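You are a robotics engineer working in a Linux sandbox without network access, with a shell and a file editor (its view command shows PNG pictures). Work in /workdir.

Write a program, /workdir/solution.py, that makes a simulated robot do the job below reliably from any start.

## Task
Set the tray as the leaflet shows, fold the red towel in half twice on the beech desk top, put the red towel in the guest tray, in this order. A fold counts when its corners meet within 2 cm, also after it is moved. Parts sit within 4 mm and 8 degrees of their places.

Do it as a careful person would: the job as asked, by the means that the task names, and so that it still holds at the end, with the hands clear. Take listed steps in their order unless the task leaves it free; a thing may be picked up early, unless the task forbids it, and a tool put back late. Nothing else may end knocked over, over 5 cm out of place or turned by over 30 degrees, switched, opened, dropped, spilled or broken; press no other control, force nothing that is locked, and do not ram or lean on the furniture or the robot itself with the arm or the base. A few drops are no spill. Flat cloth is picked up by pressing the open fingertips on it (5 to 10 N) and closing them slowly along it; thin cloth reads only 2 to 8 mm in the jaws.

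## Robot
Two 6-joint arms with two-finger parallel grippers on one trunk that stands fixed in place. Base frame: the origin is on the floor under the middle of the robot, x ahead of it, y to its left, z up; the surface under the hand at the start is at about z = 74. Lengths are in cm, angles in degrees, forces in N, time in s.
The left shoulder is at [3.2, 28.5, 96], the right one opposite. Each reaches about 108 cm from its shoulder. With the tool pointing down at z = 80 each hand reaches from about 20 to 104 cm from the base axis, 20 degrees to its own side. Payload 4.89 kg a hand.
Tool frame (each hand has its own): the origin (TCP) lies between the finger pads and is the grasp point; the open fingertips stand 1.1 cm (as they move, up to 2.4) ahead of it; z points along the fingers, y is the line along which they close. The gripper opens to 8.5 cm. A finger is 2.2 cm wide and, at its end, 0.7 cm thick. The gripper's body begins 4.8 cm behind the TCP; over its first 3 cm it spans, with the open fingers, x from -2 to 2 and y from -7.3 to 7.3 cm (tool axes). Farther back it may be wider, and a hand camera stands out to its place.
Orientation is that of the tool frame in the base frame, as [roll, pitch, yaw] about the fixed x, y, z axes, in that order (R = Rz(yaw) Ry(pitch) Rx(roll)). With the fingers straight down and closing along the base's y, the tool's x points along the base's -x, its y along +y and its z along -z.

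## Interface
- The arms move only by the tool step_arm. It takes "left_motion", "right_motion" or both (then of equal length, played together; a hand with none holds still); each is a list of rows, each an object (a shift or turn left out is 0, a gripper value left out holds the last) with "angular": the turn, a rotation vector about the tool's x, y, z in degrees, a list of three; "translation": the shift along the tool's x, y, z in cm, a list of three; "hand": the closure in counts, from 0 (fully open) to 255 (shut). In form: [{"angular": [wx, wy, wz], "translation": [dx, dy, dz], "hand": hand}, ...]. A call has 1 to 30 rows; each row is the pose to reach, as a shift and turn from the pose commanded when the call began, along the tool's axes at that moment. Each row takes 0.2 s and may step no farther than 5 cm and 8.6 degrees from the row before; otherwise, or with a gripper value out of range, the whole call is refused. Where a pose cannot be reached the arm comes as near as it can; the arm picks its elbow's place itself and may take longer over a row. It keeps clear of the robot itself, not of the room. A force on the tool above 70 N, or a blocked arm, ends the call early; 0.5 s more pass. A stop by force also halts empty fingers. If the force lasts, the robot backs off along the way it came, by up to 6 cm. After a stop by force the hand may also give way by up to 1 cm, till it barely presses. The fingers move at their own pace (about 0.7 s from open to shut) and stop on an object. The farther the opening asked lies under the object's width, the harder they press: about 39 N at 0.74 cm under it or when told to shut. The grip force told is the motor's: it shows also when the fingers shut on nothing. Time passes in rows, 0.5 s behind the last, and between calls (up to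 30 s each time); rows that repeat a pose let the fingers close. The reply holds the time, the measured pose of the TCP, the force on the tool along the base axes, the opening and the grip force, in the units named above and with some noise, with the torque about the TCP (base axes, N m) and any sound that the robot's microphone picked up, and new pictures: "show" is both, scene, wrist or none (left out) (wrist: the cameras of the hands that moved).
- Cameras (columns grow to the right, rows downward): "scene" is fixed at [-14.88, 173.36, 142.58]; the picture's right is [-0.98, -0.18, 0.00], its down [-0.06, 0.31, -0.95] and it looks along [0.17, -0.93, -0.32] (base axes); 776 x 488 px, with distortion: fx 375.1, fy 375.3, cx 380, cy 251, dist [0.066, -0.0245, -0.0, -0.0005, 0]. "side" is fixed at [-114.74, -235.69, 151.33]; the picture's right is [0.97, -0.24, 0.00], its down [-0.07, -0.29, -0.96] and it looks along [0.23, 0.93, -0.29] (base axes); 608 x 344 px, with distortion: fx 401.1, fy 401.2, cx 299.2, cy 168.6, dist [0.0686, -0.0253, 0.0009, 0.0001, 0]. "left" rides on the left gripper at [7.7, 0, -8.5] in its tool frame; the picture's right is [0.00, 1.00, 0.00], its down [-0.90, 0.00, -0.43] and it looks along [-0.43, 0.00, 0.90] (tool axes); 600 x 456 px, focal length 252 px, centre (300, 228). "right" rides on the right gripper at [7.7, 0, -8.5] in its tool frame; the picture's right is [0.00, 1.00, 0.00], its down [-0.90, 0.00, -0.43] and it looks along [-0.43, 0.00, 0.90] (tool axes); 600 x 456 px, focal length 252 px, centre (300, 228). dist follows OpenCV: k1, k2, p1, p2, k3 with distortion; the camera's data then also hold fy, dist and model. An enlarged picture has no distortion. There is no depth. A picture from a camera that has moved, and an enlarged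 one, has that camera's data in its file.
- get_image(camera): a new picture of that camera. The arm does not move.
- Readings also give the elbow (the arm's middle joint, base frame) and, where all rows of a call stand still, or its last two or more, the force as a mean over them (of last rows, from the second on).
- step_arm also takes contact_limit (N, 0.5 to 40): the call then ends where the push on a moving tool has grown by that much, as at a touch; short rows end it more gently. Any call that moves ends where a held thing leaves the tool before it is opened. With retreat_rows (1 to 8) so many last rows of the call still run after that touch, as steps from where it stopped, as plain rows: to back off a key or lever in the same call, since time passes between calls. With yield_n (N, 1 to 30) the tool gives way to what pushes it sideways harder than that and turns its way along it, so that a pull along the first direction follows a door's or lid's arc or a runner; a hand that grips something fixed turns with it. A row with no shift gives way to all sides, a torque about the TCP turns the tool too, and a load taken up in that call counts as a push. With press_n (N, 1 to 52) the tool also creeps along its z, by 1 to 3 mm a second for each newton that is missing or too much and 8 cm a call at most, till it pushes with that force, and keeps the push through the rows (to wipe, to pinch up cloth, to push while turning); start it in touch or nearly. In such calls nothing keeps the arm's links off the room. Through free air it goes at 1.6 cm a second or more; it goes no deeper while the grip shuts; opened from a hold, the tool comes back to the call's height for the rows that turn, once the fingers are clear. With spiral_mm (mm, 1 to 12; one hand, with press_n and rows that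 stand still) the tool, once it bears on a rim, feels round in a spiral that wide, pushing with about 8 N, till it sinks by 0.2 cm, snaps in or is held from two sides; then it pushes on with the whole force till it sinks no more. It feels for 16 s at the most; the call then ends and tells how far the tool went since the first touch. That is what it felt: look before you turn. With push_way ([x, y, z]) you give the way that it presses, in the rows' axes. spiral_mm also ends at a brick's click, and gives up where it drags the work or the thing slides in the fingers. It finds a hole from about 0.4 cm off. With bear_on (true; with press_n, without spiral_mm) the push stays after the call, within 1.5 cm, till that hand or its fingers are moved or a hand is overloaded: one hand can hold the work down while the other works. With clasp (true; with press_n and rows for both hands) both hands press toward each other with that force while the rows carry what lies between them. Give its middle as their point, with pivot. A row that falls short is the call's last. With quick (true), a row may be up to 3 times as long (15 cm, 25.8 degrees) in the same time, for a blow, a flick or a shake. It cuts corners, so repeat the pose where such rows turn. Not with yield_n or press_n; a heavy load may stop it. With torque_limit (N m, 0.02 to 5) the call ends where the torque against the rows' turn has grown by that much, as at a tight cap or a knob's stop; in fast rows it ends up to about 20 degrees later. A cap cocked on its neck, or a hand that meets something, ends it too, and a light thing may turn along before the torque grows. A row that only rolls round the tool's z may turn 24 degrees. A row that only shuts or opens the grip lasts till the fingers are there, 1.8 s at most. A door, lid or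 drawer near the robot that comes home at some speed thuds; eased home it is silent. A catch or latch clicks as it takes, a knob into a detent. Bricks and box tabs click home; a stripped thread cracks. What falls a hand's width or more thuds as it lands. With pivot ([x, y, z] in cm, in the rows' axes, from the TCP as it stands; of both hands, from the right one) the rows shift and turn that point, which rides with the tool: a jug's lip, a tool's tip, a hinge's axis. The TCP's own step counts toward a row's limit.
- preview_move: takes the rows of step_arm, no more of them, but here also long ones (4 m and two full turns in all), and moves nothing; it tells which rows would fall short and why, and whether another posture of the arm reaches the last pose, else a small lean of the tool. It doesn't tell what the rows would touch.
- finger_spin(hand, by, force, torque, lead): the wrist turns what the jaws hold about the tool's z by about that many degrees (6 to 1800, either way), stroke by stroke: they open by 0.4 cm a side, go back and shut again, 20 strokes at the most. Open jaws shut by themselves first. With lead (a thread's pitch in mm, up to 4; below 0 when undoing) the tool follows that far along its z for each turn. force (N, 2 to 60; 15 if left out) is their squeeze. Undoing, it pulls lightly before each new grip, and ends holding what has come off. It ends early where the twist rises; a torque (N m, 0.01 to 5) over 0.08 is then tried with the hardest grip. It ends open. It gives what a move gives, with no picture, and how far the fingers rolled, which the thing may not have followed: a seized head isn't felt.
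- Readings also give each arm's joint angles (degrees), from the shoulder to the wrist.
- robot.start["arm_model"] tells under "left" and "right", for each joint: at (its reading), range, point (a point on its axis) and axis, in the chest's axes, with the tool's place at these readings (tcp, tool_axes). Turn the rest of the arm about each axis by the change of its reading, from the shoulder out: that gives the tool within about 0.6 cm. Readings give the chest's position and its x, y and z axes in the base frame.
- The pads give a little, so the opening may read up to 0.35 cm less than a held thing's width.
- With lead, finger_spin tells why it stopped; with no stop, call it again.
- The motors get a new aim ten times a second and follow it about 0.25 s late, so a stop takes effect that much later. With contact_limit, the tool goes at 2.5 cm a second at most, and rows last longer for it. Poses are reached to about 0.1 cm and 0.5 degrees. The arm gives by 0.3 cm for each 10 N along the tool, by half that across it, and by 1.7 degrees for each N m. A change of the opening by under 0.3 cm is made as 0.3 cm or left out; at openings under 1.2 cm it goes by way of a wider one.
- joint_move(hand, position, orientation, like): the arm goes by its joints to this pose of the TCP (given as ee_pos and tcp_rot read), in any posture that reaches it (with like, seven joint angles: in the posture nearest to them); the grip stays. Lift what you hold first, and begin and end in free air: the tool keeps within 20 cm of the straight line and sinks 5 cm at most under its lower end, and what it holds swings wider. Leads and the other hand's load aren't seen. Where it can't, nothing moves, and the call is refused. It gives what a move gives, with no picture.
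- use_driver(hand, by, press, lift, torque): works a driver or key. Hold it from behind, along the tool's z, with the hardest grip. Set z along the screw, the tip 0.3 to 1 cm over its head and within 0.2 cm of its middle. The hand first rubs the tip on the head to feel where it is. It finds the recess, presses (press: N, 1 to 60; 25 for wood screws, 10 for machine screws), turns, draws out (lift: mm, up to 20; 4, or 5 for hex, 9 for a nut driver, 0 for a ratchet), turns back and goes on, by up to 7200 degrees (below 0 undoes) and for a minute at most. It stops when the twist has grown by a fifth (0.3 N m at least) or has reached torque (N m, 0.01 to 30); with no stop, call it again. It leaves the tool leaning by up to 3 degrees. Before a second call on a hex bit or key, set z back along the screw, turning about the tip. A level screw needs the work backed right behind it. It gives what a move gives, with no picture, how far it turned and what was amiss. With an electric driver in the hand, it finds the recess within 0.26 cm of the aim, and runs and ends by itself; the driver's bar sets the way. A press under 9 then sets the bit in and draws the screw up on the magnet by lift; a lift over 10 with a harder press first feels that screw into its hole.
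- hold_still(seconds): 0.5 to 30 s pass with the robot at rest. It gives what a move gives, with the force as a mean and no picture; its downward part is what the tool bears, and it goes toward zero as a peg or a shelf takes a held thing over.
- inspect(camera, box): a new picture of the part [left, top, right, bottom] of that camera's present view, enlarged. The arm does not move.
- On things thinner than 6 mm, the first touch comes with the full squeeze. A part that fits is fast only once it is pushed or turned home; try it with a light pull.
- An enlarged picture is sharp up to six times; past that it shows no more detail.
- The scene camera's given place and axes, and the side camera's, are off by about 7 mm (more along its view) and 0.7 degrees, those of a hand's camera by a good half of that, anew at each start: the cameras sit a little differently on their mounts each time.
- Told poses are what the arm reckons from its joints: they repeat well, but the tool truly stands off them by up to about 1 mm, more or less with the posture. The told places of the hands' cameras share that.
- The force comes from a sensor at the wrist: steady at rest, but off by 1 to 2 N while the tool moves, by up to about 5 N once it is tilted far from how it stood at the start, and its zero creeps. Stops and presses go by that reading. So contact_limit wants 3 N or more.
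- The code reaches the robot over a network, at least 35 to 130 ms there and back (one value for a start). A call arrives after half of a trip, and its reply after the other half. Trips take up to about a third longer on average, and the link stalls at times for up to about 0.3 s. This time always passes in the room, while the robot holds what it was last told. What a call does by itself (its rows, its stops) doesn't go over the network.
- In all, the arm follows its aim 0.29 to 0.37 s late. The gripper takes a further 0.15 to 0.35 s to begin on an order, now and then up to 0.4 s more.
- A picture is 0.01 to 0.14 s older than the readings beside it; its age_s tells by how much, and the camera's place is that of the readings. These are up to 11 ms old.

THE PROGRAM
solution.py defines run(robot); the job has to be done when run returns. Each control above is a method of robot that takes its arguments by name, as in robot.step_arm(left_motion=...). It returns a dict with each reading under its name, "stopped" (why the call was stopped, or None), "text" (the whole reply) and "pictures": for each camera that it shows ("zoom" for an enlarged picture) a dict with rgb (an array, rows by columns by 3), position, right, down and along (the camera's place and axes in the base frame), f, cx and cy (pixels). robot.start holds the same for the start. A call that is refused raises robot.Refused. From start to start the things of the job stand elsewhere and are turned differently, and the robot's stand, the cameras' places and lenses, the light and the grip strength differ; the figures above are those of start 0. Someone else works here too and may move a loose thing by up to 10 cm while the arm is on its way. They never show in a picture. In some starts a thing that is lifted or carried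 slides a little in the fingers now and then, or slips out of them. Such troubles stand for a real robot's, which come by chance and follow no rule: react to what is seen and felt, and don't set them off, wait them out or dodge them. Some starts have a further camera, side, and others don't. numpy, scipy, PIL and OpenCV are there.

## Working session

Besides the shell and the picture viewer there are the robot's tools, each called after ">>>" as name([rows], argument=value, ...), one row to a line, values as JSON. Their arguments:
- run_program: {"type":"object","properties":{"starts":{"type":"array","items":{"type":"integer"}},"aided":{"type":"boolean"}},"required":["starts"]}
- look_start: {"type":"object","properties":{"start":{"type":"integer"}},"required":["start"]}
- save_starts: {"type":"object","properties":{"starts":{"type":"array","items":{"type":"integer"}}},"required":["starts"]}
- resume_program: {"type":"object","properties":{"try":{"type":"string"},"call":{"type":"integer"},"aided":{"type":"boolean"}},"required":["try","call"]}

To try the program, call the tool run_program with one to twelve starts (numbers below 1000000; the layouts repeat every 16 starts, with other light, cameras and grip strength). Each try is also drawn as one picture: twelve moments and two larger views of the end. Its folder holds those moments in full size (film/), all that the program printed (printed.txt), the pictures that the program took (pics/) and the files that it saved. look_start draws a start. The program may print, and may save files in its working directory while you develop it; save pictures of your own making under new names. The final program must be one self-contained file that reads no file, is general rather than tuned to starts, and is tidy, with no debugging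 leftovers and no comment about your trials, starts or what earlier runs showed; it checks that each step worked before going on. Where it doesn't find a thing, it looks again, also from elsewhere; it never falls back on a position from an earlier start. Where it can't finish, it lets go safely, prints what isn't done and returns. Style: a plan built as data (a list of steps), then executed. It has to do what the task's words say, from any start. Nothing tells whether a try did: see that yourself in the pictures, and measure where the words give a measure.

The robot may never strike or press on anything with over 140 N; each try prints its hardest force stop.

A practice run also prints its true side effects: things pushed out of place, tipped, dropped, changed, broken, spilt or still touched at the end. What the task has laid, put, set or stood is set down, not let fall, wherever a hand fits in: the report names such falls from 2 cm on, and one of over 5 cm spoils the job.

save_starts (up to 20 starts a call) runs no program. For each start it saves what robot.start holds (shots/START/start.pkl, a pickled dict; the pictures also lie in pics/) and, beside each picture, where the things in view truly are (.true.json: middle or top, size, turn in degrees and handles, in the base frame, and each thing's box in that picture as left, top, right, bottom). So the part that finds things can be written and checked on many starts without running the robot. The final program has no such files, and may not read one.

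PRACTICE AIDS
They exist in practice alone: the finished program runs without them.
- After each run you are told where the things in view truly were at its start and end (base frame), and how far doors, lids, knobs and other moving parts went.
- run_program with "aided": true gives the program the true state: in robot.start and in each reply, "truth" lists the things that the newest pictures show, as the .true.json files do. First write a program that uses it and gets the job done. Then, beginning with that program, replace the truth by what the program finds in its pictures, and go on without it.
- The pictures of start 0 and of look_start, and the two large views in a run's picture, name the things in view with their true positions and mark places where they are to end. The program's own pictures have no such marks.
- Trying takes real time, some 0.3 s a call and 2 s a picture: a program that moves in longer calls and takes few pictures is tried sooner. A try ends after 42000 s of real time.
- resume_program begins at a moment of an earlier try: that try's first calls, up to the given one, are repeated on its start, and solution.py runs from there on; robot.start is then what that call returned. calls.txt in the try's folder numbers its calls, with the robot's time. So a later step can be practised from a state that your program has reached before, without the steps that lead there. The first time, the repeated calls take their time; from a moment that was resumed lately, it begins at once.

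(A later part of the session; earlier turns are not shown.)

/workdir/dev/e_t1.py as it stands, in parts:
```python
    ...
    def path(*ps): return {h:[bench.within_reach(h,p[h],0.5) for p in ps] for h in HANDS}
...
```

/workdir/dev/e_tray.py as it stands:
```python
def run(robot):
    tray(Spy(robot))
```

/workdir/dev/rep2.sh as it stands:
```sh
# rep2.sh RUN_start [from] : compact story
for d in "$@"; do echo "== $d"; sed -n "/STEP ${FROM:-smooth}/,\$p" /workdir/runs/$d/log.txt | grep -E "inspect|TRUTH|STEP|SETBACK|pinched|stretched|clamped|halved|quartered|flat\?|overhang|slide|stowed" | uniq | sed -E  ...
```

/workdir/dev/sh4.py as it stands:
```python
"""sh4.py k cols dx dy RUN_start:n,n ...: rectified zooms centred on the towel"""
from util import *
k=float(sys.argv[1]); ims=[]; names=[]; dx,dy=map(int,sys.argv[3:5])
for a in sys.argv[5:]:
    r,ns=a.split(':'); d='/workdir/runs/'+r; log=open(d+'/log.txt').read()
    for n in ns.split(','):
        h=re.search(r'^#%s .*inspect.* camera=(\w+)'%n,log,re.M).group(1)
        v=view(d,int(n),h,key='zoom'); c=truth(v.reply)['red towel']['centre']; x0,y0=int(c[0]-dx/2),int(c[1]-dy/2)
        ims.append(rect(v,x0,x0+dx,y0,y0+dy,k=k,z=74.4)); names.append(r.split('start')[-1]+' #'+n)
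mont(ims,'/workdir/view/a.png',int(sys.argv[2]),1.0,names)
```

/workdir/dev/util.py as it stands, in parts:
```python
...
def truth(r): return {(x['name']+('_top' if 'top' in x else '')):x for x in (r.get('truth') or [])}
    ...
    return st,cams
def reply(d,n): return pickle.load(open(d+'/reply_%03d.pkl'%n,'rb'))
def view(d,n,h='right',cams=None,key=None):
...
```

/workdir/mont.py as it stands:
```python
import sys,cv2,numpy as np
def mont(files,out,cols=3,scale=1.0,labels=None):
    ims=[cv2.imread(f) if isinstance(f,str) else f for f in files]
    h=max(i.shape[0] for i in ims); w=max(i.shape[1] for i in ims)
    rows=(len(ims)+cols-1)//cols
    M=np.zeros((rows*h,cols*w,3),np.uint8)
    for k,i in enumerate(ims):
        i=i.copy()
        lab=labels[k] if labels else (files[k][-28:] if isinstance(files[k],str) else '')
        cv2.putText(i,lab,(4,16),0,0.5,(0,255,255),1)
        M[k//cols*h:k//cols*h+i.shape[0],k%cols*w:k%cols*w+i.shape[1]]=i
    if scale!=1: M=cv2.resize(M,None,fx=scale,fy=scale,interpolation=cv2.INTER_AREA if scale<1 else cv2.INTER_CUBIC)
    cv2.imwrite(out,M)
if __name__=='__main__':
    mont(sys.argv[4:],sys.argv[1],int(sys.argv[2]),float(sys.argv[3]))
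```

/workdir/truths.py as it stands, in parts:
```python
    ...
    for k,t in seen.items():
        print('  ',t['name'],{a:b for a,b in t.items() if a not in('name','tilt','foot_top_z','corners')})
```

>>> run_program(starts=[52,58,54,59,60,61], aided=true)

```text
start 52: the program ran to its end; ended at 432 s after 168 calls; force stops 0; side effects: none; picture: runs/036_start52/film.png
truly, at the start (base frame, cm): clay cup middle [89.7, -16.5, 77.6], turned 9.0 degrees; tea strainer middle [76.1, -21.8, 76.4], turned -131.0 degrees; clay lid middle [64.5, -9.8, 75.5], turned 168.0 degrees; sugar pot middle [78.2, -13.1, 76.8], turned -149.0 degrees; red towel middle [78.2, 17.1, 75.7], its own corners [[71.7, 15.3, 74.1], [76.5, 7.4, 74.1], [88.9, 26.3, 74.1], [73.6, 33.4, 74.1]], 36% lying open; beech desk top top [87.8, -6.0, 74.0], turned -90.0 degrees; guest tray top [74.0, -40.5, 74.5], turned -90.0 degrees
truly, at the end (base frame, cm): clay cup middle [92.0, -45.0, 78.1], turned 9.0 degrees; tea strainer middle [92.0, -45.0, 80.1], turned -130.0 degrees; clay lid middle [92.0, -45.0, 83.4], turned 168.0 degrees; sugar pot middle [92.1, -35.5, 77.3], turned -144.0 degrees; red towel middle [72.3, -39.5, 75.7], its own corners [[63.4, -46.5, 74.6], [65.5, -46.8, 75.9], [64.9, -47.2, 75.4], [63.7, -46.9, 75.4]], 22% lying open; beech desk top top [87.8, -6.0, 74.0], turned -90.0 degrees; guest tray top [74.0, -40.5, 74.5], turned -90.0 degrees; guest tray middle [79.6, -40.5, 75.0], turned -90.0 degrees

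start 58: the program ran to its end; ended at 441 s after 170 calls; force stops 0; side effects: none; picture: runs/036_start58/film.png
truly, at the start (base frame, cm): clay cup middle [79.5, -14.2, 77.6], turned -123.0 degrees; tea strainer middle [90.8, -11.9, 76.4], turned -154.0 degrees; clay lid middle [67.1, -9.8, 75.5], turned 21.0 degrees; sugar pot middle [75.7, -23.7, 76.8], turned 76.0 degrees; red towel middle [81.2, 21.5, 75.9], its own corners [[73.9, 20.5, 74.2], [78.0, 11.7, 74.1], [95.3, 33.2, 74.1], [76.6, 25.1, 74.6]], 32% lying open; beech desk top top [87.8, -6.0, 74.0], turned -90.0 degrees; guest tray top [74.0, -40.5, 74.5], turned -90.0 degrees; guest tray middle [79.6, -40.5, 75.0], turned -90.0 degrees
truly, at the end (base frame, cm): clay cup middle [92.2, -45.0, 78.1], turned -123.0 degrees; tea strainer middle [92.3, -45.1, 80.1], turned -155.0 degrees; clay lid middle [92.4, -45.1, 83.4], turned 21.0 degrees; sugar pot middle [92.0, -35.5, 77.3], turned 80.0 degrees; red towel middle [72.2, -39.8, 75.5], its own corners [[64.7, -47.0, 75.4], [64.8, -47.7, 74.6], [64.7, -48.1, 74.8], [65.4, -47.8, 75.0]], 23% lying open; beech desk top top [87.8, -6.0, 74.0], turned -90.0 degrees; guest tray top [74.0, -40.5, 74.5], turned -90.0 degrees; guest tray middle [79.6, -40.5, 75.0], turned -90.0 degrees
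once more: the tea strainer is not between the fingers
setback in 'lay it in the tray': the towel does not lie as it should
stopped instead of spreading again

start 54: the program ran to its end; ended at 334 s after 172 calls; force stops 0; side effects: none; picture: runs/036_start54/film.png
truly, at the start (base frame, cm): clay cup middle [89.5, -15.3, 77.6], turned 175.0 degrees; tea strainer middle [89.2, -4.9, 76.4], turned 32.0 degrees; clay lid middle [69.2, -18.0, 75.5], turned -125.0 degrees; sugar pot middle [79.1, -23.5, 76.8], turned -153.0 degrees; red towel middle [81.5, 23.8, 75.7], its own corners [[74.1, 16.3, 74.1], [84.9, 15.6, 74.1], [86.3, 40.2, 74.1], [69.9, 29.2, 74.1]], 37% lying open; beech desk top top [92.8, -6.0, 74.0], turned -90.0 degrees; guest tray top [79.0, -40.5, 74.5], turned -90.0 degrees; guest tray middle [84.6, -40.5, 75.0], turned -90.0 degrees
truly, at the end (base frame, cm): clay cup middle [97.1, -45.1, 78.1], turned -155.0 degrees; tea strainer middle [89.4, -8.7, 76.5], turned 10.0 degrees; clay lid middle [69.2, -18.0, 75.5], turned -125.0 degrees; sugar pot middle [79.1, -23.5, 76.8], turned -153.0 degrees; red towel middle [81.5, 23.8, 75.7], its own corners [[74.1, 16.3, 74.1], [84.9, 15.6, 74.1], [86.3, 40.2, 74.1], [69.9, 29.2, 74.1]], 37% lying open; beech desk top top [92.8, -6.0, 74.0], turned -90.0 degrees; guest tray top [79.0, -40.5, 74.5], turned -90.0 degrees; guest tray middle [84.6, -40.5, 75.0], turned -90.0 degrees
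once more: the right hand was stopped: stopped in row 3 (right hand): the held thing left the tool; the commanded pose is now the measured one
once more: the tea strainer is not where it was
once more: the tea strainer is not where it was
once more: the tea strainer is not where it was
once more: the tea strainer is not where it was
setback in 'set the tea strainer in the clay cup': the tea strainer could not be seated
once more: the tea strainer is not where it was
once more: the tea strainer is not where it was
once more: the tea strainer is not where it was
once more: the tea strainer is not where it was
once more: the tea strainer is not where it was
setback in 'set the tea strainer in the clay cup': the tea strainer could not be seated
once more: the tea strainer is not where it was
once more: the tea strainer is not where it was
once more: the tea strainer is not where it was
once more: the tea strainer is not where it was
once more: the tea strainer is not where it was
setback in 'set the tea strainer in the clay cup': the tea strainer could not be seated
once more: the tea strainer is not where it was
once more: the tea strainer is not where it was
once more: the tea strainer is not where it was
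once more: the tea strainer is not where it was
once more: the tea strainer is not where it was
setback in 'set the tea strainer in the clay cup': the tea strainer could not be seated
once more: the tea strainer is not where it was
once more: the tea strainer is not where it was
once more: the tea strainer is not where it was
once more: the tea strainer is not where it was
once more: the tea strainer is not where it was
setback in 'set the tea strainer in the clay cup': the tea strainer could not be seated
not done: set the tea strainer in the clay cup; set the clay lid in the tea strainer; set the sugar pot in the small ring; spread the towel out; smooth its corners; fold it in half; fold it in half again; lay it in the tray

start 59: the program ran to its end; ended at 557 s after 204 calls; force stops 0; side effects: none; picture: runs/036_start59/film.png
truly, at the start (base frame, cm): clay cup middle [89.7, -11.2, 77.6], turned -20.0 degrees; tea strainer middle [78.2, -8.1, 76.4], turned -60.0 degrees; clay lid middle [66.5, -16.9, 75.5], turned -71.0 degrees; sugar pot middle [65.6, -7.8, 76.8], turned 142.0 degrees; red towel middle [77.0, 30.9, 75.8], its own corners [[67.4, 29.2, 74.1], [77.1, 22.4, 74.1], [82.1, 42.1, 74.1], [67.9, 35.4, 75.8]], 29% lying open; beech desk top top [87.8, -1.0, 74.0], turned -90.0 degrees; guest tray top [74.0, -35.5, 74.5], turned -90.0 degrees; guest tray middle [79.6, -35.5, 75.0], turned -90.0 degrees
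truly, at the end (base frame, cm): clay cup middle [92.2, -40.0, 78.1], turned -25.0 degrees; tea strainer middle [92.2, -40.0, 80.1], turned -59.0 degrees; clay lid middle [92.3, -40.0, 83.4], turned -32.0 degrees; sugar pot middle [92.1, -30.5, 77.3], turned 147.0 degrees; red towel middle [73.6, -35.3, 75.4], its own corners [[64.8, -42.3, 75.1], [64.5, -42.3, 74.9], [64.8, -42.8, 74.9], [64.7, -41.6, 75.1]], 25% lying open; beech desk top top [87.8, -1.0, 74.0], turned -90.0 degrees; guest tray top [74.0, -35.5, 74.5], turned -90.0 degrees; guest tray middle [79.6, -35.5, 75.0], turned -90.0 degrees

start 60: the program ran to its end; ended at 385 s after 183 calls; force stops 0; side effects: none; picture: runs/036_start60/film.png
truly, at the start (base frame, cm): clay cup middle [82.0, -17.1, 77.6], turned -37.0 degrees; tea strainer middle [90.6, -7.4, 76.4], turned -94.0 degrees; clay lid middle [72.0, -10.8, 75.5], turned 74.0 degrees; sugar pot middle [64.0, -23.6, 76.8], turned -155.0 degrees; red towel middle [78.2, 21.3, 76.1], its own corners [[72.0, 18.8, 74.1], [78.0, 11.3, 74.1], [82.8, 35.0, 74.1], [69.2, 23.8, 74.1]], 29% lying open; beech desk top top [87.8, -6.0, 74.0], turned -90.0 degrees; guest tray top [74.0, -40.5, 74.5], turned -90.0 degrees; guest tray middle [79.6, -40.5, 75.0], turned -90.0 degrees
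truly, at the end (base frame, cm): clay cup middle [92.1, -44.9, 78.1], turned -37.0 degrees; tea strainer middle [90.1, -4.1, 76.4], turned 107.0 degrees; clay lid middle [72.0, -10.8, 75.5], turned 74.0 degrees; sugar pot middle [64.0, -23.6, 76.8], turned -155.0 degrees; red towel middle [78.2, 21.3, 76.1], its own corners [[72.0, 18.8, 74.1], [78.0, 11.3, 74.1], [82.8, 35.0, 74.1], [69.2, 23.8, 74.1]], 29% lying open; beech desk top top [87.8, -6.0, 74.0], turned -90.0 degrees; guest tray top [74.0, -40.5, 74.5], turned -90.0 degrees; guest tray middle [79.6, -40.5, 75.0], turned -90.0 degrees
once more: the right hand was stopped: stopped in row 6 (right hand): the held thing left the tool; the commanded pose is now the measured one
once more: the tea strainer is not where it was
setback in 'set the tea strainer in the clay cup': the tea strainer is not to be found
once more: the tea strainer is not where it was
setback in 'set the tea strainer in the clay cup': the tea strainer is not to be found
once more: the tea strainer is not where it was
once more: the tea strainer is not where it was
once more: the tea strainer is not where it was
once more: the tea strainer is not where it was
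once more: the tea strainer is not where it was
setback in 'set the tea strainer in the clay cup': the tea strainer could not be seated
once more: the tea strainer is not where it was
once more: the tea strainer is not where it was
once more: the tea strainer is not where it was
once more: the tea strainer is not where it was
once more: the tea strainer is not where it was
setback in 'set the tea strainer in the clay cup': the tea strainer could not be seated
once more: the tea strainer is not where it was
once more: the tea strainer is not where it was
once more: the tea strainer is not where it was
once more: the tea strainer is not where it was
once more: the tea strainer is not where it was
setback in 'set the tea strainer in the clay cup': the tea strainer could not be seated
not done: set the tea strainer in the clay cup; set the clay lid in the tea strainer; set the sugar pot in the small ring; spread the towel out; smooth its corners; fold it in half; fold it in half again; lay it in the tray

start 61: the program ran to its end; ended at 463 s after 186 calls; force stops 0; side effects: none; picture: runs/036_start61/film.png
truly, at the start (base frame, cm): clay cup middle [84.1, -1.3, 77.6], turned 124.0 degrees; tea strainer middle [72.6, 2.6, 76.4], turned -61.0 degrees; clay lid middle [72.6, -18.3, 75.5], turned 6.0 degrees; sugar pot middle [83.2, -11.4, 76.8], turned 102.0 degrees; red towel middle [77.0, 26.1, 75.9], its own corners [[69.7, 25.3, 74.3], [73.7, 16.1, 74.1], [89.6, 36.5, 74.1], [72.5, 31.1, 74.7]], 31% lying open; beech desk top top [87.8, -1.0, 74.0], turned -90.0 degrees; guest tray top [74.0, -35.5, 74.5], turned -90.0 degrees; guest tray middle [79.6, -35.5, 75.0], turned -90.0 degrees
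truly, at the end (base frame, cm): clay cup middle [92.1, -40.0, 78.1], turned 104.0 degrees; tea strainer middle [92.0, -40.0, 80.1], turned -61.0 degrees; clay lid middle [92.0, -40.0, 83.4], turned 6.0 degrees; sugar pot middle [92.0, -30.4, 77.3], turned 107.0 degrees; red towel middle [72.9, -34.4, 75.8], its own corners [[65.5, -42.9, 74.6], [65.3, -41.6, 75.9], [65.5, -42.0, 75.5], [65.6, -42.4, 74.8]], 21% lying open; beech desk top top [87.8, -1.0, 74.0], turned -90.0 degrees; guest tray top [74.0, -35.5, 74.5], turned -90.0 degrees; guest tray middle [79.6, -35.5, 75.0], turned -90.0 degrees
setback in 'lay it in the tray': the towel's corners do not jut out over the desk's edge
```

```bash
cd /workdir; sed -i 's/halved|quartered/folded/' dev/rep2.sh; sh dev/rep2.sh 036_start52 036_start58 036_start59 036_start61; cd dev; python sh4.py 12 5 27 30 $(for s in 52 58 59 61; do echo -n "036_start$s:"; sed -n '/STEP fold it in half$/,$p' ../runs/036_start$s/log.txt | grep inspect | cut -d' ' -f1 | tr -d '#' | head -5 | paste -sd, | tr '\n' ' '; done)
```

```text
== 036_start52
STEP smooth its corners|clamped [0.19, 0.19]|str 38.4|#118|27.5 27.3 / 39.4 39.0 d 47.8 48.0 all 47.99|flat? 1.00 [27.3 38.9] short [-0.4 0.5 0.5 0.]
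STEP fold it in half|pinched [0.23, 0.23]|str 24.8|#131|27.8 27.5 / 0.4 1.5 d 27.2 28.0 all 27.98|folded? 0.490 [66.5 5.7] [19.4 27.] 11.5 [19.5 19.1 27.3] even 0.65
STEP fold it in half again|overhang 3.00|clamped [0.27]|#152|1.9 1.3 / 0.2 0.8 d 1.3 1.9 all 1.93|folded? 0.242 [68.5 -0.7] [19.2 13.5] 14.8 [19.4 19.4 13.5] even 0.59
STEP lay it in the tray|overhang -2.92|slide [68.9 4.] [-3.1 -0.] -16.8|#157|2.3 1.3 / 0.7 0.8 d 1.6 1.9 all 2.29|overhang 2.56|clamped [0.46]|#168|2.5 1.2 / 0.9 0.9 d 1.8 1.9 all 2.49|stowed? [11. 8.25]|folded? 0.232 [72.8 -39.6] [18.9 13.] 8.6 [20.3 19.2 13.6] even 0.52|

== 036_start58
STEP smooth its corners|clamped [0.21, 0.21]|str 38.5|#110|27.4 27.4 / 39.1 39.6 d 48.3 47.7 all 48.26|flat? 1.00 [27.2 39.2] short [0.6 -0. 0.3 0.2]
STEP fold it in half|pinched [0.23, 0.23]|str 24.6|#122|27.6 27.8 / 1.2 1.1 d 28.6 26.9 all 28.56|folded? 0.508 [66.6 5.6] [19.6 27.7] 12.3 [19.5 19.4 28.3] even 0.64
STEP fold it in half again|overhang 3.10|clamped [0.29]|#143|1.7 0.6 / 1.0 0.8 d 1.4 0.7 all 1.74|folded? 0.243 [68.2 -1.3] [19.2 13.5] 12.2 [19.6 19. 13.7] even 0.66
STEP lay it in the tray|overhang -2.93|slide [68.8 3.3] [-3.6 -0.] -14.2|#148|0.7 0.6 / 0.8 0.8 d 1.0 0.8 all 1.00|overhang 2.16|slide [66. 3.5] [-0.5 -0.] -3.8|#153|1.0 0.8 / 0.9 0.8 d 1.2 1.0 all 1.24|overhang 2.59|clamped [0.44]|#164|1.1 0.8 / 1.1 0.5 d 1.3 0.7 all 1.25|stowed? [11.25 8.75]|folded? 0.235 [72.4 -39.8] [17.6 13.9] 4.0 [18.9 16. 14.9] even 0.51|SETBACK the towel does not lie as it should|#170|1.1 0.8 / 1.1 0.5 d 1.3 0.7 all 1.25|folded? 0.244 [72.5 -39.7] [18. 14.2] 4.0 [19.3 16.3 15.3] even 0.51|flat? 0.24 [18. 14.2] short [11.7 13. 11.5 14.2]
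STEP spread the towel out|

== 036_start59
STEP smooth its corners|clamped [0.2, 0.2]|str 38.4|#150|26.8 27.7 / 39.1 39.4 d 48.0 47.6 all 47.96|flat? 0.99 [27.1 38.8] short [0.1 0.6 0.2 0.4]
STEP fold it in half|pinched [0.24, 0.24]|str 24.4|#162|27.6 27.9 / 0.8 0.5 d 28.0 27.5 all 27.99|folded? 0.504 [66.8 5.6] [19.6 27.5] 12.0 [19.8 19.4 27.6] even 0.66
STEP fold it in half again|overhang 3.48|clamped [0.28]|#183|1.0 1.0 / 0.2 0.4 d 0.9 0.9 all 1.00|folded? 0.250 [68.1 -0.8] [19.3 13.7] 16.5 [19.6 19.2 13.6] even 0.62
STEP lay it in the tray|overhang -2.99|slide [68.4 4.] [-2.7 -0.] -18.5|#188|0.8 0.9 / 0.4 0.4 d 0.7 0.8 all 0.94|overhang 2.25|slide [66. 3.8] [-0.3 -0.] -4.2|#193|1.2 1.2 / 0.5 0.5 d 1.1 1.2 all 1.24|overhang 2.70|clamped [0.64]|#204|0.4 1.2 / 0.7 0.6 d 0.5 0.8 all 1.22|stowed? [10. 8.25]|folded? 0.257 [74.3 -35.3] [19.9 13.7] 2.9 [20.1 19.6 13.5] even 0.56|

== 036_start61
STEP smooth its corners|clamped [0.21, 0.21]|str 38.2|#116|27.5 26.6 / 39.4 38.6 d 47.6 47.3 all 47.64|flat? 0.99 [27.1 39.] short [0.2 1. 0.6 0.2]
STEP fold it in half|pinched [0.25, 0.25]|str 24.6|#128|27.6 26.6 / 0.6 1.4 d 27.2 27.0 all 27.62|folded? 0.491 [66.3 5.7] [19.4 27.1] 11.0 [19.7 19.1 27.] even 0.65
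STEP fold it in half again|overhang 3.24|clamped [0.29]|#149|0.9 0.6 / 0.2 0.7 d 0.7 0.8 all 0.93|folded? 0.240 [68.1 -1.3] [19.3 13.2] 7.7 [19.4 19.1 13.3] even 0.66
STEP lay it in the tray|overhang -2.41|slide [69.1 3.2] [-4. -0.] -9.7|#154|1.0 0.6 / 0.2 0.5 d 0.7 0.8 all 1.00|overhang 1.44|slide [65.9 3.4] [-0.6 -0.] -7.7|#159|1.2 0.5 / 0.3 0.6 d 0.7 0.9 all 1.19|overhang 1.91|slide [65.8 3.6] [-0.4 -0.] -5.9|#164|1.5 0.7 / 0.2 0.7 d 0.9 1.3 all 1.53|overhang 2.46|slide [65.7 3.7] [-0.3 -0.] -3.2|#169|1.8 0.9 / 0.4 0.7 d 1.2 1.6 all 1.85|SETBACK the towel's corners do not jut out over the desk's edge|#175|1.8 0.9 / 0.4 0.7 d 1.2 1.6 all 1.85|folded? 0.243 [64.1 -0.5] [19.3 13.5] -0.1 [19.3 19.5 13.1] even 0.66
STEP lay it in the tray|overhang 2.70|clamped [0.51]|#186|1.8 0.8 / 0.5 0.6 d 1.3 1.4 all 1.85|stowed? [10.5 8.75]|folded? 0.222 [73.1 -34.5] [18. 12.6] 5.9 [20.1 16.8 14.2] even 0.58|
```

View /workdir/view/a.png

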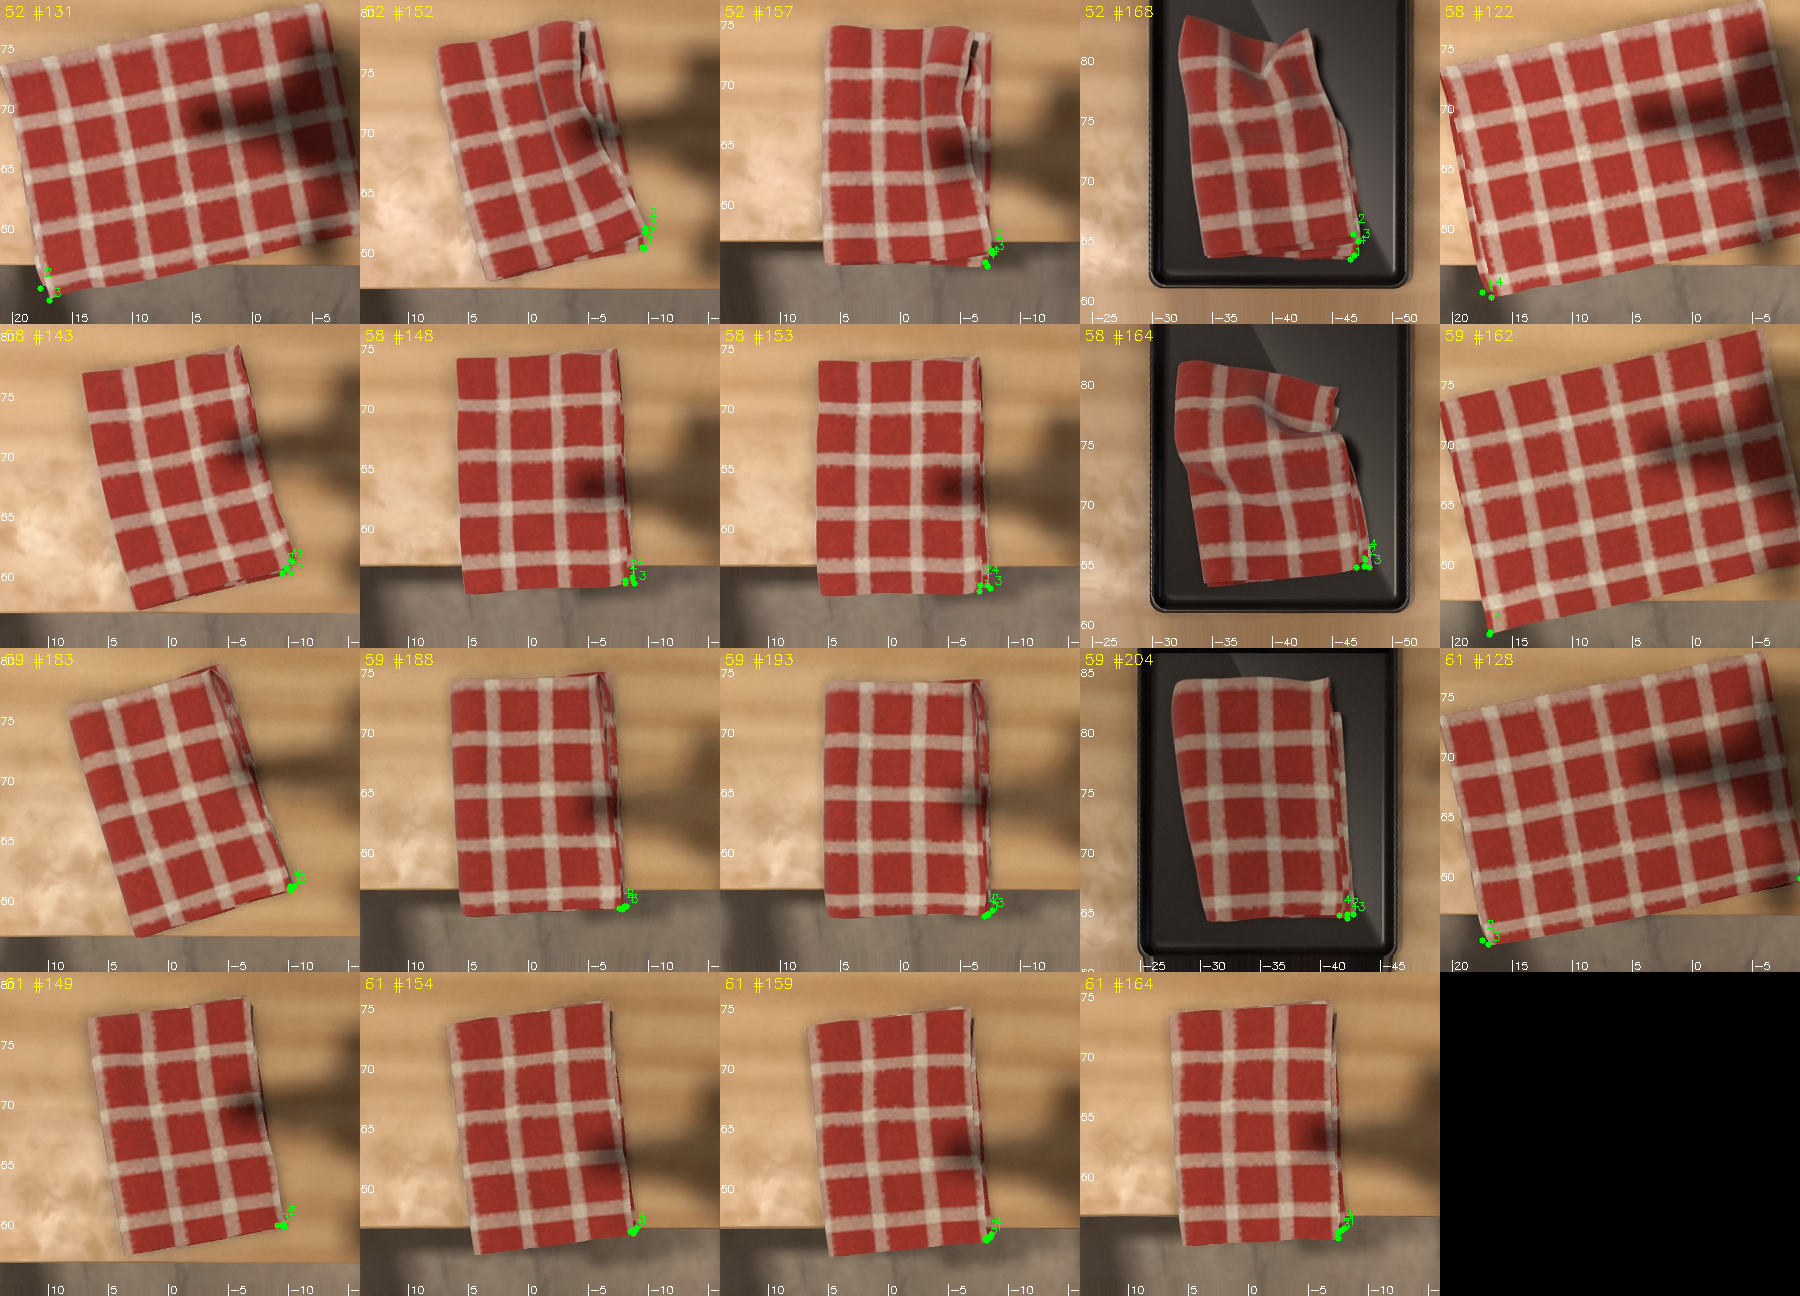

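```bash
cd /workdir && cat src/e_tray.py; sed -n 140,265p src/c_vision.py
```

```text
# ---------------------------------------------------------------- setting the tray

@dataclass(frozen=True)
class Seat:
    """One step of the leaflet: a part, what it goes into, and how high it then stands in that."""

    part: Round
    base: Round
    rise: float
    yaw: float = 0.0


@dataclass
class Hold:
    """How a part sits in the right hand: its foot in the tool frame, and the pitch that stands it upright."""

    foot: np.ndarray
    pitch: float

    def pose(self, xy, z, yaw):
        pose = pose_at(xy, z, yaw, self.pitch * heading(yaw))
        pose[:3] -= axes_of(pose) @ self.foot
        return pose

    def state(self, pose):
        return np.append(pose[:3] + axes_of(pose) @ self.foot, pose[4:] - self.pitch * heading(pose[3]))


OVER_PARTS = CUP.height + 1.6
BESIDE_SEAT = np.array([-1.5, 7.5, 0.0])


def grasp_pose(part, foot, yaw, pitch):
    return tip_pose(foot, foot[2] + part.tips, part.width, yaw, pitch * heading(yaw))


def choose_grasp(bench, seat):
    """A yaw that keeps the fingers clear of the other parts, and the least pitch that reaches both ends."""
    part, foot = seat.part, bench.places[seat.part]
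    target = bench.places[seat.base] + seat.rise * UP

    def room(yaw):
        jaws, least = across(heading(yaw)), 2.0
        for other in PARTS:
            offset, top = bench.places[other][:2] - foot[:2], bench.places[other][2] + other.height - foot[2]
            for half_span, half_width, low in ((part.width / 2 + 2.5, 1.2, part.tips - 0.5), (6.3, 2.0, part.tips + 3.0)):
                if other is not part and top > low:
                    nearest = jaws * np.clip(offset @ jaws, -half_span, half_span)
                    least = min(least, gap(offset, nearest) - half_width - other.face[1])
        return least - 0.004 * abs(yaw - seat.yaw)

    for pitch in (0.0, 5.0, 10.0, 15.0, 20.0, 25.0):
        def reaches(place, yaw, lift):
            return bench.arms.spare_reach("right", shifted(grasp_pose(part, place, yaw, pitch), z=lift)) > 1.5

        yaws = [yaw for yaw in np.arange(-90.0, 91.0, 10.0) if reaches(foot, yaw, OVER_PARTS - part.tips)]
        roomy = yaws and room(max(yaws, key=room)) > 0.3 - pitch / 25
        if roomy and reaches(target, seat.yaw, 7.0) and reaches(target + BESIDE_SEAT, 0.0, 7.0):
            return max(yaws, key=room), pitch
    raise Trouble(f"the {part.name} or its place is out of reach")


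def sight(bench, shape, view, within):
    """The shape's foot as a close view shows it, at most so far from where it was; None if it is not there."""
    was = bench.places[shape]
    others = [place for other, place in bench.places.items() if other.colour == shape.colour and gap(place, was) > 4.0]
    guess, score = spot(shape, [view], was[2], near=was, within=within, taken=others)
    fits = [measure(shape, view, upright(foot), 0.7) for foot in ([was, guess] if score > 0.2 else [was])]
    state, share = max(fits, key=lambda fit: fit[1])
    note('   sight', shape.name, state[:3].round(2), 'was', was.round(2), 'share %.2f score %.2f' % (share, score))
    return state[:3] if share > 0.38 else None


def ground(bench, xy):
    """The height of what a part stands on at this place: the tray's floor or the desk."""
    offset = xy[:2] - np.mean([bench.places[ring][:2] for ring in RINGS], axis=0)
    return bench.desk + TRAY_FLOOR * (-30.3 < offset[0] < 6.0 and abs(offset[1]) < 10.0)


def find_again(bench, part):
    """Look for a part that is not where it was: under the hand, then from further sides, and each time closely at the best guess."""
    others = [bench.places[other] for other in PARTS if other is not part and other.colour == part.colour]
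    for xy, yaw in ((bench.arms.pose("right")[:2], 0.0), ((78.0, -25.0), 0.0), ((74.0, -4.0), 20.0), ((70.0, -45.0), -20.0)):
        guess, score = spot(part, [bench.view_from("right", xy, 30.0, yaw)], bench.desk, taken=others)
        note('   find_again', part.name, guess.round(2), 'score %.2f' % score)
        if score > 0.25:
            bench.places[part] = np.append(guess[:2], ground(bench, guess))
            foot = sight(bench, part, bench.view_from("right", guess[:2] + 2.0 * heading(0.0), 17.0), 6.0)
            if foot is not None:
                bench.places[part] = foot
                return
    raise Trouble(f"the {part.name} is not to be found")


def check_hold(bench, part):
    if abs(bench.arms.opening("right") - part.width) > 0.6:
        raise Trouble(f"the {part.name} is not in the jaws")


def pick(bench, seat):
    """Take the part, and return how it is held."""
    arms, part = bench.arms, seat.part
    for _ in range(4):
        aim, (yaw, pitch) = bench.places[part], choose_grasp(bench, seat)
        above = shifted(grasp_pose(part, aim, yaw, pitch), z=OVER_PARTS - part.tips)
        transit = shifted(above, z=max(0.0, min(arms.pose("right")[2], bench.desk + 16.0) - above[2]))
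        bench.go("right", bench.within_reach("right", transit), above, opening=OPEN, show="wrist")
        foot = sight(bench, part, bench.shown("right"), 11.0)
        if foot is None:
            raise Trouble(f"the {part.name} is not where it was")
        bench.places[part] = foot
        if gap(foot, aim) < 1.0:
            break
    above = shifted(above, foot - aim)
    bench.go("right", above, opening=min(part.width + 3.0, OPEN))
    if arms.move({"right": [grasp_pose(part, foot, yaw, pitch)]}, contact_limit=6.0, show="wrist"):
        raise Trouble(f"the fingers met something on the way down to the {part.name}")
    state, share = measure(part, bench.shown("right"), upright(foot), 0.6)
    note('   between', (state[:3] - foot).round(2), 'share %.2f' % share)
    if share < 0.25:
        raise Trouble(f"the {part.name} is not between the fingers")
    if gap(state, foot) > 0.25:
        foot = bench.places[part] = state[:3]
        bench.go("right", grasp_pose(part, foot, yaw, pitch))
    arms.grip(["right"], part.width + 0.5, part.width - 0.8)
    check_hold(bench, part)
    pose = arms.measured("right")
    return Hold(axes_of(pose).T @ (foot - pose[:3]) * [1.0, 0.0, 1.0], pitch)


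def carry_height(bench, part, start, end):
    """The lowest height of the part's foot that clears the tray's rim and all parts near the way."""
    height, way = bench.desk + 3.2, end[:2] - start[:2]
    for other in PARTS:
        place = bench.places[other]
        nearest = start[:2] + way * np.clip((place[:2] - start[:2]) @ way / max(way @ way, 1e-6), 0.0, 1.0)
        distance = gap(place, nearest)
        if other is not part and distance < 10.5:
            height = max(height, place[2] + other.height + 1.3 - (0.0 if distance < 7.0 else part.tips))
    return height


def has_slid(bench, part, hold):
    """See in the newest picture whether the part has slid or swung in the fingers; if so, update the hold."""
    check_hold(bench, part)
    pose, view = bench.arms.measured("right"), bench.shown("right")
    ahead, expected = heading(pose[3]), hold.state(pose)
    ways = np.array([[*ahead, 0.0, 0.0, 0.0], [0.0, 0.0, 1.0, 0.0, 0.0], [*(0.26 * part.tips * ahead), 0.0, *(15.0 * ahead)]])
    state, share = measure(part, view, expected, 0.2)
    loose, loose_share = measure(part, view, expected, 1.2, ways)
    note('   held', part.name, (state - expected).round(2), '%.2f' % share, (loose - expected).round(2), '%.2f' % loose_share)
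    if loose_share > 1.3 * share + 0.05:
        state, share = loose, loose_share
    if share < 0.25 or np.linalg.norm((state - expected) * [1.0, 1.0, 0.6, 0.06, 0.06]) < 0.25:
        return False
    hold.foot = axes_of(pose).T @ (state[:3] - pose[:3]) * [1.0, 0.0, 1.0]
    hold.pitch = float((pose[4:] - state[3:]) @ ahead)
    return True


def sight_base(bench, seat, hold, height):
    """Hold the part beside its seat and see where that is.  The tray's other things move with it."""
    for lift in (0.0, 6.0, 12.0):
        was = bench.places[seat.base]
        pose = bench.within_reach("right", hold.pose(was + BESIDE_SEAT, height + lift, 0.0), 0.5)
        bench.go("right", pose, step=3.0, show="wrist")
        has_slid(bench, seat.part, hold)
        foot = sight(bench, seat.base, bench.shown("right"), 2.0 + lift)
        if foot is not None:
            for shape in RINGS + tuple(bench.seated):
                bench.places[shape] = bench.places[shape] + (foot - was)
            return
    raise Trouble(f"the {seat.base.name} is not where it was")


def place(bench, seat, hold):
    """Carry the held part over and let it down into its seat."""
    arms, part, start = bench.arms, seat.part, bench.places[seat.part]
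    rim = bench.places[seat.base][2] + seat.base.height
    height = carry_height(bench, part, start, bench.places[seat.base] + BESIDE_SEAT)
    bench.go("right", shifted(arms.pose("right"), z=height - start[2]), step=3.0)
    height = max(height, rim + 1.5)
    for attempt in range(3):
        sight_base(bench, seat, hold, height)
        target = bench.places[seat.base] + seat.rise * UP
        bench.go("right", *(hold.pose(target, z, seat.yaw) for z in (height, rim + 0.9)), step=2.5, show="wrist")
        if has_slid(bench, part, hold):
            bench.go("right", hold.pose(target, rim + 0.9, seat.yaw), step=2.5)
        seated = hold.pose(target, target[2], seat.yaw)
        if not (target[2] + 1.0 < rim and arms.move({"right": [shifted(seated, z=0.8)]}, contact_limit=4.0)):
            arms.move({"right": [shifted(seated, z=-0.8)]}, step=0.25, contact_limit=3.5)
        check_hold(bench, part)
        note('   seat error', (arms.pose("right") - seated).round(2))
        if arms.pose("right")[2] < seated[2] + 0.3:
            break
        if attempt == 2:
            arms.rest(["right"], press_n=6.0, spiral_mm=4.0)
        else:
            bench.go("right", hold.pose(target, height, seat.yaw), step=2.5)
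    bench.places[part] = hold.state(arms.pose("right"))[:3]
    release(bench, part)


def release(bench, part):
    bench.arms.grip(["right"], part.width + 0.4, part.width + 1.8)
    bench.go("right", shifted(bench.arms.pose("right"), z=part.height - part.tips + 2.5), step=2.5, show="wrist")


def put_back(bench, part, hold, foot):
    """Stand a held part on the desk again where it came from."""
    yaw, high = bench.arms.pose("right")[3], bench.desk + 12.0
    bench.go("right", bench.raised("right", 12.0 + hold.foot[2]), *(hold.pose(foot, z, yaw) for z in (high, foot[2] + 2.0)), step=3.0)
    bench.arms.move({"right": [hold.pose(foot, foot[2] - 1.0, yaw)]}, step=0.25, contact_limit=4.0)
    bench.places[part] = foot
    release(bench, part)


def is_seated(bench, seat, view):
    target = upright(bench.places[seat.base] + seat.rise * UP)
    state, share = measure(seat.part, view, target, 0.5)
    loose, loose_share = measure(seat.part, view, state, 0.2, np.diag([1.0, 1.0, 1.0, 10.0, 10.0])[2:])
    note('   seated?', seat.part.name, (state - target).round(2), '%.2f' % share, (loose - target).round(2), '%.2f' % loose_share)
    if share > 0.3:
        bench.places[seat.part] = state[:3]
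    return share > 0.4 and gap(state, target) < 0.35 and np.linalg.norm(loose[3:]) < 6.0


def set_part(bench, seat):
    """Seat one part, and see that it sits."""
    part = seat.part
    for _ in range(5):
        hold = None
        try:
            hold = pick(bench, seat)
            source = bench.places[part]
            place(bench, seat, hold)
            if is_seated(bench, seat, bench.shown("right")):
                bench.seated.append(part)
                return
        except Trouble as trouble:
            print("once more:", trouble)
            if hold and abs(bench.arms.opening("right") - part.width) < 0.6:
                put_back(bench, part, hold, source)
            else:
                bench.go("right", bench.raised("right", 17.0), opening=OPEN)
                find_again(bench, part)
    raise Trouble(f"the {part.name} could not be seated")
        weight += trust
    score = total / np.maximum(weight, max(1.0, 0.6 * len(views)))
    if near is not None:
        score[np.linalg.norm(grid[..., :2] - near[:2], axis=-1) > within] = -1.0
    for other in taken:
        score[np.linalg.norm(grid[..., :2] - other[:2], axis=-1) < 4.4] = -1.0
    best = np.unravel_index(np.argmax(score), score.shape)
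    return np.append(grid[best][:2], foot), float(score[best])


def spot_all(shapes, views, foot, taken=()):
    """Find look-alike shapes together, each at a place of its own: {shape: (foot, score)}."""
    def in_order(order):
        found = {}
        for shape in order:
            found[shape] = spot(shape, views, foot, taken=[*taken, *(place for place, _ in found.values())])
        return found

    return max(map(in_order, itertools.permutations(shapes)), key=lambda f: sum(score for _, score in f.values()))


def posed(points, state):
    """Points of a shape in the base frame.  Its state is its foot and its tilt, five numbers."""
    return state[:3] + points @ swing(state[3:]).T


def circles(radii_and_heights, count):
    angle = np.linspace(0.0, 2 * np.pi, count, endpoint=False)
    radial = np.stack([np.cos(angle), np.sin(angle), 0 * angle], axis=-1)
    return np.vstack([radius * radial + height * UP for radius, height in radii_and_heights])


def outline(shape, view, state):
    """Points of the shape that show as edges, with their pixels and the edges' normals there."""
    points = circles(shape.edges, 48)
    if shape.profile:
        skin = circles(shape.profile, 180)
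        outermost = np.argmax(view.project(posed(skin, state)) @ circles([(1.0, 0.0)], 64)[:, :2].T, axis=0)
        points = np.vstack([points, skin[outermost]])
    pixels = view.project(posed(points, state))
    along = view.project(posed(points + 0.02 * np.cross(UP, points), state)) - pixels
    normals = np.stack([along[:, 1], -along[:, 0]], axis=-1)
    return points, pixels, normals / np.linalg.norm(normals, axis=1, keepdims=True)


def snap(shape, view, state, changes):
    """Among these changes of the state, the one that lays the outline best on the picture's edges."""
    points, _, normals = outline(shape, view, state)
    placed = posed(points, state)
    seen = view.sees(placed)
    if seen.sum() < 8:
        return changes[0] * 0.0
    placed, normals = placed[seen], normals[seen]
    turns = np.radians(changes[:, [4, 3, 3]] * [1.0, -1.0, 0.0])
    pixels = view.project(placed + changes[:, None, :3] + np.cross(turns[:, None], placed - state[:3]))
    contrast = np.linalg.norm(sample(view.tone, pixels + normals) - sample(view.tone, pixels - normals), axis=-1)
    cost = 0.02 * np.linalg.norm(changes[:, :3], axis=1) + 0.002 * np.linalg.norm(changes[:, 3:], axis=1)
    return changes[np.argmax(np.sqrt(np.minimum(contrast, 0.6)).mean(axis=1) - cost)]


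def trace(shape, view, state):
    """The picture's edges next to the outline (points on the shape, pixels, normals), and its size."""
    points, pixels, normals = outline(shape, view, state)
    reach = np.clip(0.16 * view.focal / np.linalg.norm(state[:3] + shape.height * UP - view.eye), 1.8, 4.0)
    steps = np.linspace(-reach, reach, 17)
    line = pixels[:, None] + steps[None, :, None] * normals[:, None]
    half = 0.7 * normals[:, None]
    contrast = np.linalg.norm(sample(view.tone, line + half) - sample(view.tone, line - half), axis=-1)
    peak = contrast.argmax(axis=1)
    keep = view.sees(posed(points, state)) & (peak > 0) & (peak < len(steps) - 1) & (contrast.max(axis=1) > 0.04)
    return (points[keep], line[np.arange(len(peak)), peak][keep], normals[keep]), len(points)


def misfit(view, traced, state):
    points, pixels, normals = traced
    return np.sum((view.project(posed(points, state)) - pixels) * normals, axis=1)


def upright(foot):
    return np.append(foot, [0.0, 0.0])


def measure(shape, view, state, reach=0.8, ways=LEVEL):
    """Fit the shape to one picture: its new state, and the share of its outline that agrees.

    It is sought along the given ways of changing the state, and then fitted along these and level.
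    """
    ticks = np.linspace(-reach, reach, 2 * int(round(reach / (0.05 * len(ways)))) + 1)
    start, free = state, np.vstack([LEVEL, ways[np.any(ways[:, 2:], axis=1)]])
    state = state + snap(shape, view, state, np.array(list(itertools.product(ticks, repeat=len(ways)))) @ ways)
    for _ in range(3):
        traced, count = trace(shape, view, state)
        if len(traced[0]) < 12:
            return start, 0.0

        def errors(values):
            changed = state + values @ free
            return np.append(misfit(view, traced, changed), (changed - start)[2:] * [2.0, 0.2, 0.2])

        state = state + optimize.least_squares(errors, np.zeros(len(free)), loss="cauchy", f_scale=0.5).x @ free
    return state, np.sum(np.abs(misfit(view, traced, state)) < 0.9) / count


def calibrate(views, places):
    """Adjust the cameras' mounts and the places of the shapes till all views agree."""
    cameras = list(dict.fromkeys(view.camera for view in views))
    shapes = list(places)
    for reach in (1.2, 0.3):
        sightings = []
        for view, shape in itertools.product(views, shapes):
            state, share = measure(shape, view, upright(places[shape]), reach)
            if share > 0.4:
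                sightings.append((view, shape, trace(shape, view, state)[0]))
        start = np.array([places[shape][:2] for shape in shapes])

        def errors(values):
            mounts, shifts = values[:6 * len(cameras)].reshape(-1, 6), values[6 * len(cameras):].reshape(-1, 2)
            for camera, mount in zip(cameras, mounts):
                camera.mount = mount.copy()
            for shape, xy in zip(shapes, start + shifts):
                places[shape] = np.append(xy, places[shape][2])
            fits = [misfit(view, traced, upright(places[shape])) for view, shape, traced in sightings]
            return np.concatenate(fits + [(mounts * [3.0, 3.0, 1.2, 3.0, 3.0, 3.0]).ravel(), 0.1 * shifts.ravel()])

        values = np.concatenate([camera.mount for camera in cameras] + [0.0 * start.ravel()])
        errors(optimize.least_squares(errors, values, loss="soft_l1", f_scale=0.7).x)
```

```bash
cd /workdir/dev && python - <<'E'
from util import *
for s in (54,60):
    d='/workdir/runs/036_start%d'%s; L=open(d+'/log.txt').read().split('\n')
    i=[k for k,l in enumerate(L) if 'STEP set the tea strainer' in l][0]
    for l in L[i:i+16]:
        print(re.sub(r' TEXT.*Sound',' Sound',l)[:210])
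        m=re.match(r'#(\d+)',l)
        if m and os.path.exists(d+'/reply_%03d.pkl'%int(m.group(1))):
            t=truth(reply(d,int(m.group(1)))).get('tea strainer')
            if t: print('       ',t['centre'],t['tilt'],t['foot_top_z'])
E
```

```text
STEP set the tea strainer in the clay cup
#23 177s step_arm t=68.0 | r11 [88.96, -4.95, 84.7] [-179.9, 5.1, -180.0] F[0.0, 0.0, -0.6] o8.51 show=wrist
        [89.2, -4.9, 76.4] 0 [74.0, 78.9]
   sight tea strainer [89.3  -4.98 74.02] was [89.29 -4.94 74.02] share 0.88 score 0.97
#24 180s step_arm t=69.2 | r2 [89.02, -5.02, 84.74] [-180.0, 5.1, 179.9] F[-0.2, -0.4, 0.0] o8.51 
#25 185s step_arm t=71.8 | r2 [89.03, -5.03, 80.14] [-180.0, 5.1, -180.0] F[0.3, -0.7, 0.4] o8.51 contact_limit=6.0 show=wrist
        [89.2, -4.9, 76.4] 0 [74.0, 78.9]
   between [ 0.07 -0.05  0.  ] share 0.92
#26 190s step_arm t=73.5 | r2 [89.03, -5.02, 80.16] [-179.9, 5.1, -180.0] F[0.1, -0.4, 0.6] o5.74 
#27 194s step_arm t=74.9 | r3 [89.04, -4.98, 84.98] [-180.0, 5.1, -180.0] F[0.1, -0.2, -0.6] o5.02  STOP stopped in row 3 (right hand): the held thing left the tool; the comma
#28 196s step_arm t=76.2 | r3 [89.06, -4.96, 90.96] [-180.0, 5.1, 179.9] F[0.3, -0.6, -0.5] o8.47 
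#29 200s step_arm t=77.9 | r5 [83.09, -7.59, 103.99] [-180.0, 0.3, 179.9] F[0.7, 0.2, -0.8] o8.47 show=wrist
        [89.4, -8.7, 76.5] 77 [72.0, 80.9]
   find_again tea strainer [88.75 -8.75 74.02] score 0.70
#30 204s step_arm t=79.7 | r5 [88.4, -9.64, 91.0] [-180.0, 0.0, -180.0] F[0.5, -0.3, -0.1] o8.47 show=wrist
        [89.4, -8.7, 76.5] 77 [72.0, 80.9]
   sight tea strainer [88.71 -9.23 74.02] was [88.75 -8.75 74.02] share 0.40 score 0.67
#31 207s step_arm t=81.1 | r3 [88.51, -9.26, 84.77] [-179.8, 4.9, -180.0] F[0.0, -0.3, -0.3] o8.47 show=wrist
        [89.4, -8.7, 76.5] 77 [72.0, 80.9]
   sight tea strainer [88.94 -9.01 74.02] was [88.71 -9.23 74.02] share 0.30 score 0.66
#32 210s step_arm t=82.5 | r3 [88.51, -9.24, 91.05] [-179.8, 4.9, -180.0] F[0.4, -0.1, -0.9] o8.47 
STEP set the tea strainer in the clay cup
#23 185s step_arm t=68.7 | r10 [90.58, -7.34, 84.78] [-179.8, 4.6, 179.9] F[0.6, -0.1, 1.1] o8.49 show=wrist
        [90.6, -7.4, 76.4] 0 [74.0, 78.9]
   sight tea strainer [90.65 -7.37 74.04] was [90.76 -7.41 74.04] share 0.88 score 0.94
#24 187s step_arm t=70.0 | r2 [90.43, -7.4, 84.8] [179.9, 5.0, 179.8] F[0.8, 0.2, 0.8] o8.49 
#25 192s step_arm t=72.5 | r2 [90.44, -7.4, 80.16] [179.9, 5.0, 179.8] F[0.6, 0.4, 1.7] o8.49 contact_limit=6.0 show=wrist
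        [90.6, -7.4, 76.4] 0 [74.0, 78.9]
   between [0.07 0.02 0.  ] share 0.82
#26 197s step_arm t=74.3 | r2 [90.45, -7.4, 80.19] [179.9, 5.0, -179.7] F[0.9, 0.9, 1.3] o5.77 
#27 201s step_arm t=75.7 | r3 [90.43, -7.42, 84.99] [179.9, 5.0, -179.7] F[0.6, 0.6, -0.2] o5.77 
#28 206s step_arm t=77.4 | r12 [90.35, -22.34, 87.23] [179.9, 4.8, 179.9] F[0.1, 1.0, 1.1] o4.96 show=wrist STOP stopped in row 6 (right hand): the held thing left the tool; the comma
        [90.2, -4.4, 76.5] 179 [74.0, 79.0]
#29 209s step_arm t=78.5 | r2 [90.39, -22.37, 91.04] [180.0, 4.8, 179.8] F[0.4, 0.5, -0.1] o8.53 
#30 213s step_arm t=80.1 | r4 [87.87, -22.96, 104.06] [179.9, 0.2, 179.8] F[-0.2, 0.3, 0.7] o8.53 show=wrist
        [90.1, -4.1, 76.4] 180 [74.0, 78.9]
   find_again tea strainer [89.5  -5.5  74.04] score 0.62
#31 217s step_arm t=82.1 | r6 [87.34, -7.28, 91.03] [179.9, 0.2, 179.9] F[-0.3, 0.2, 1.1] o8.53 show=wrist
        [90.1, -4.1, 76.4] 180 [74.0, 78.9]
   sight tea strainer [89.23 -4.3  74.04] was [89.5  -5.5  74.04] share 0.34 score 0.64
#32 222s step_arm t=84.3 | r7 [78.0, -25.07, 104.09] [179.9, 0.1, 179.9] F[1.4, 0.7, 0.5] o8.53 show=wrist
        [90.1, -4.1, 76.4] 180 [74.0, 78.9]
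   find_again tea strainer [88.5  -5.75 74.04] score 0.46
```

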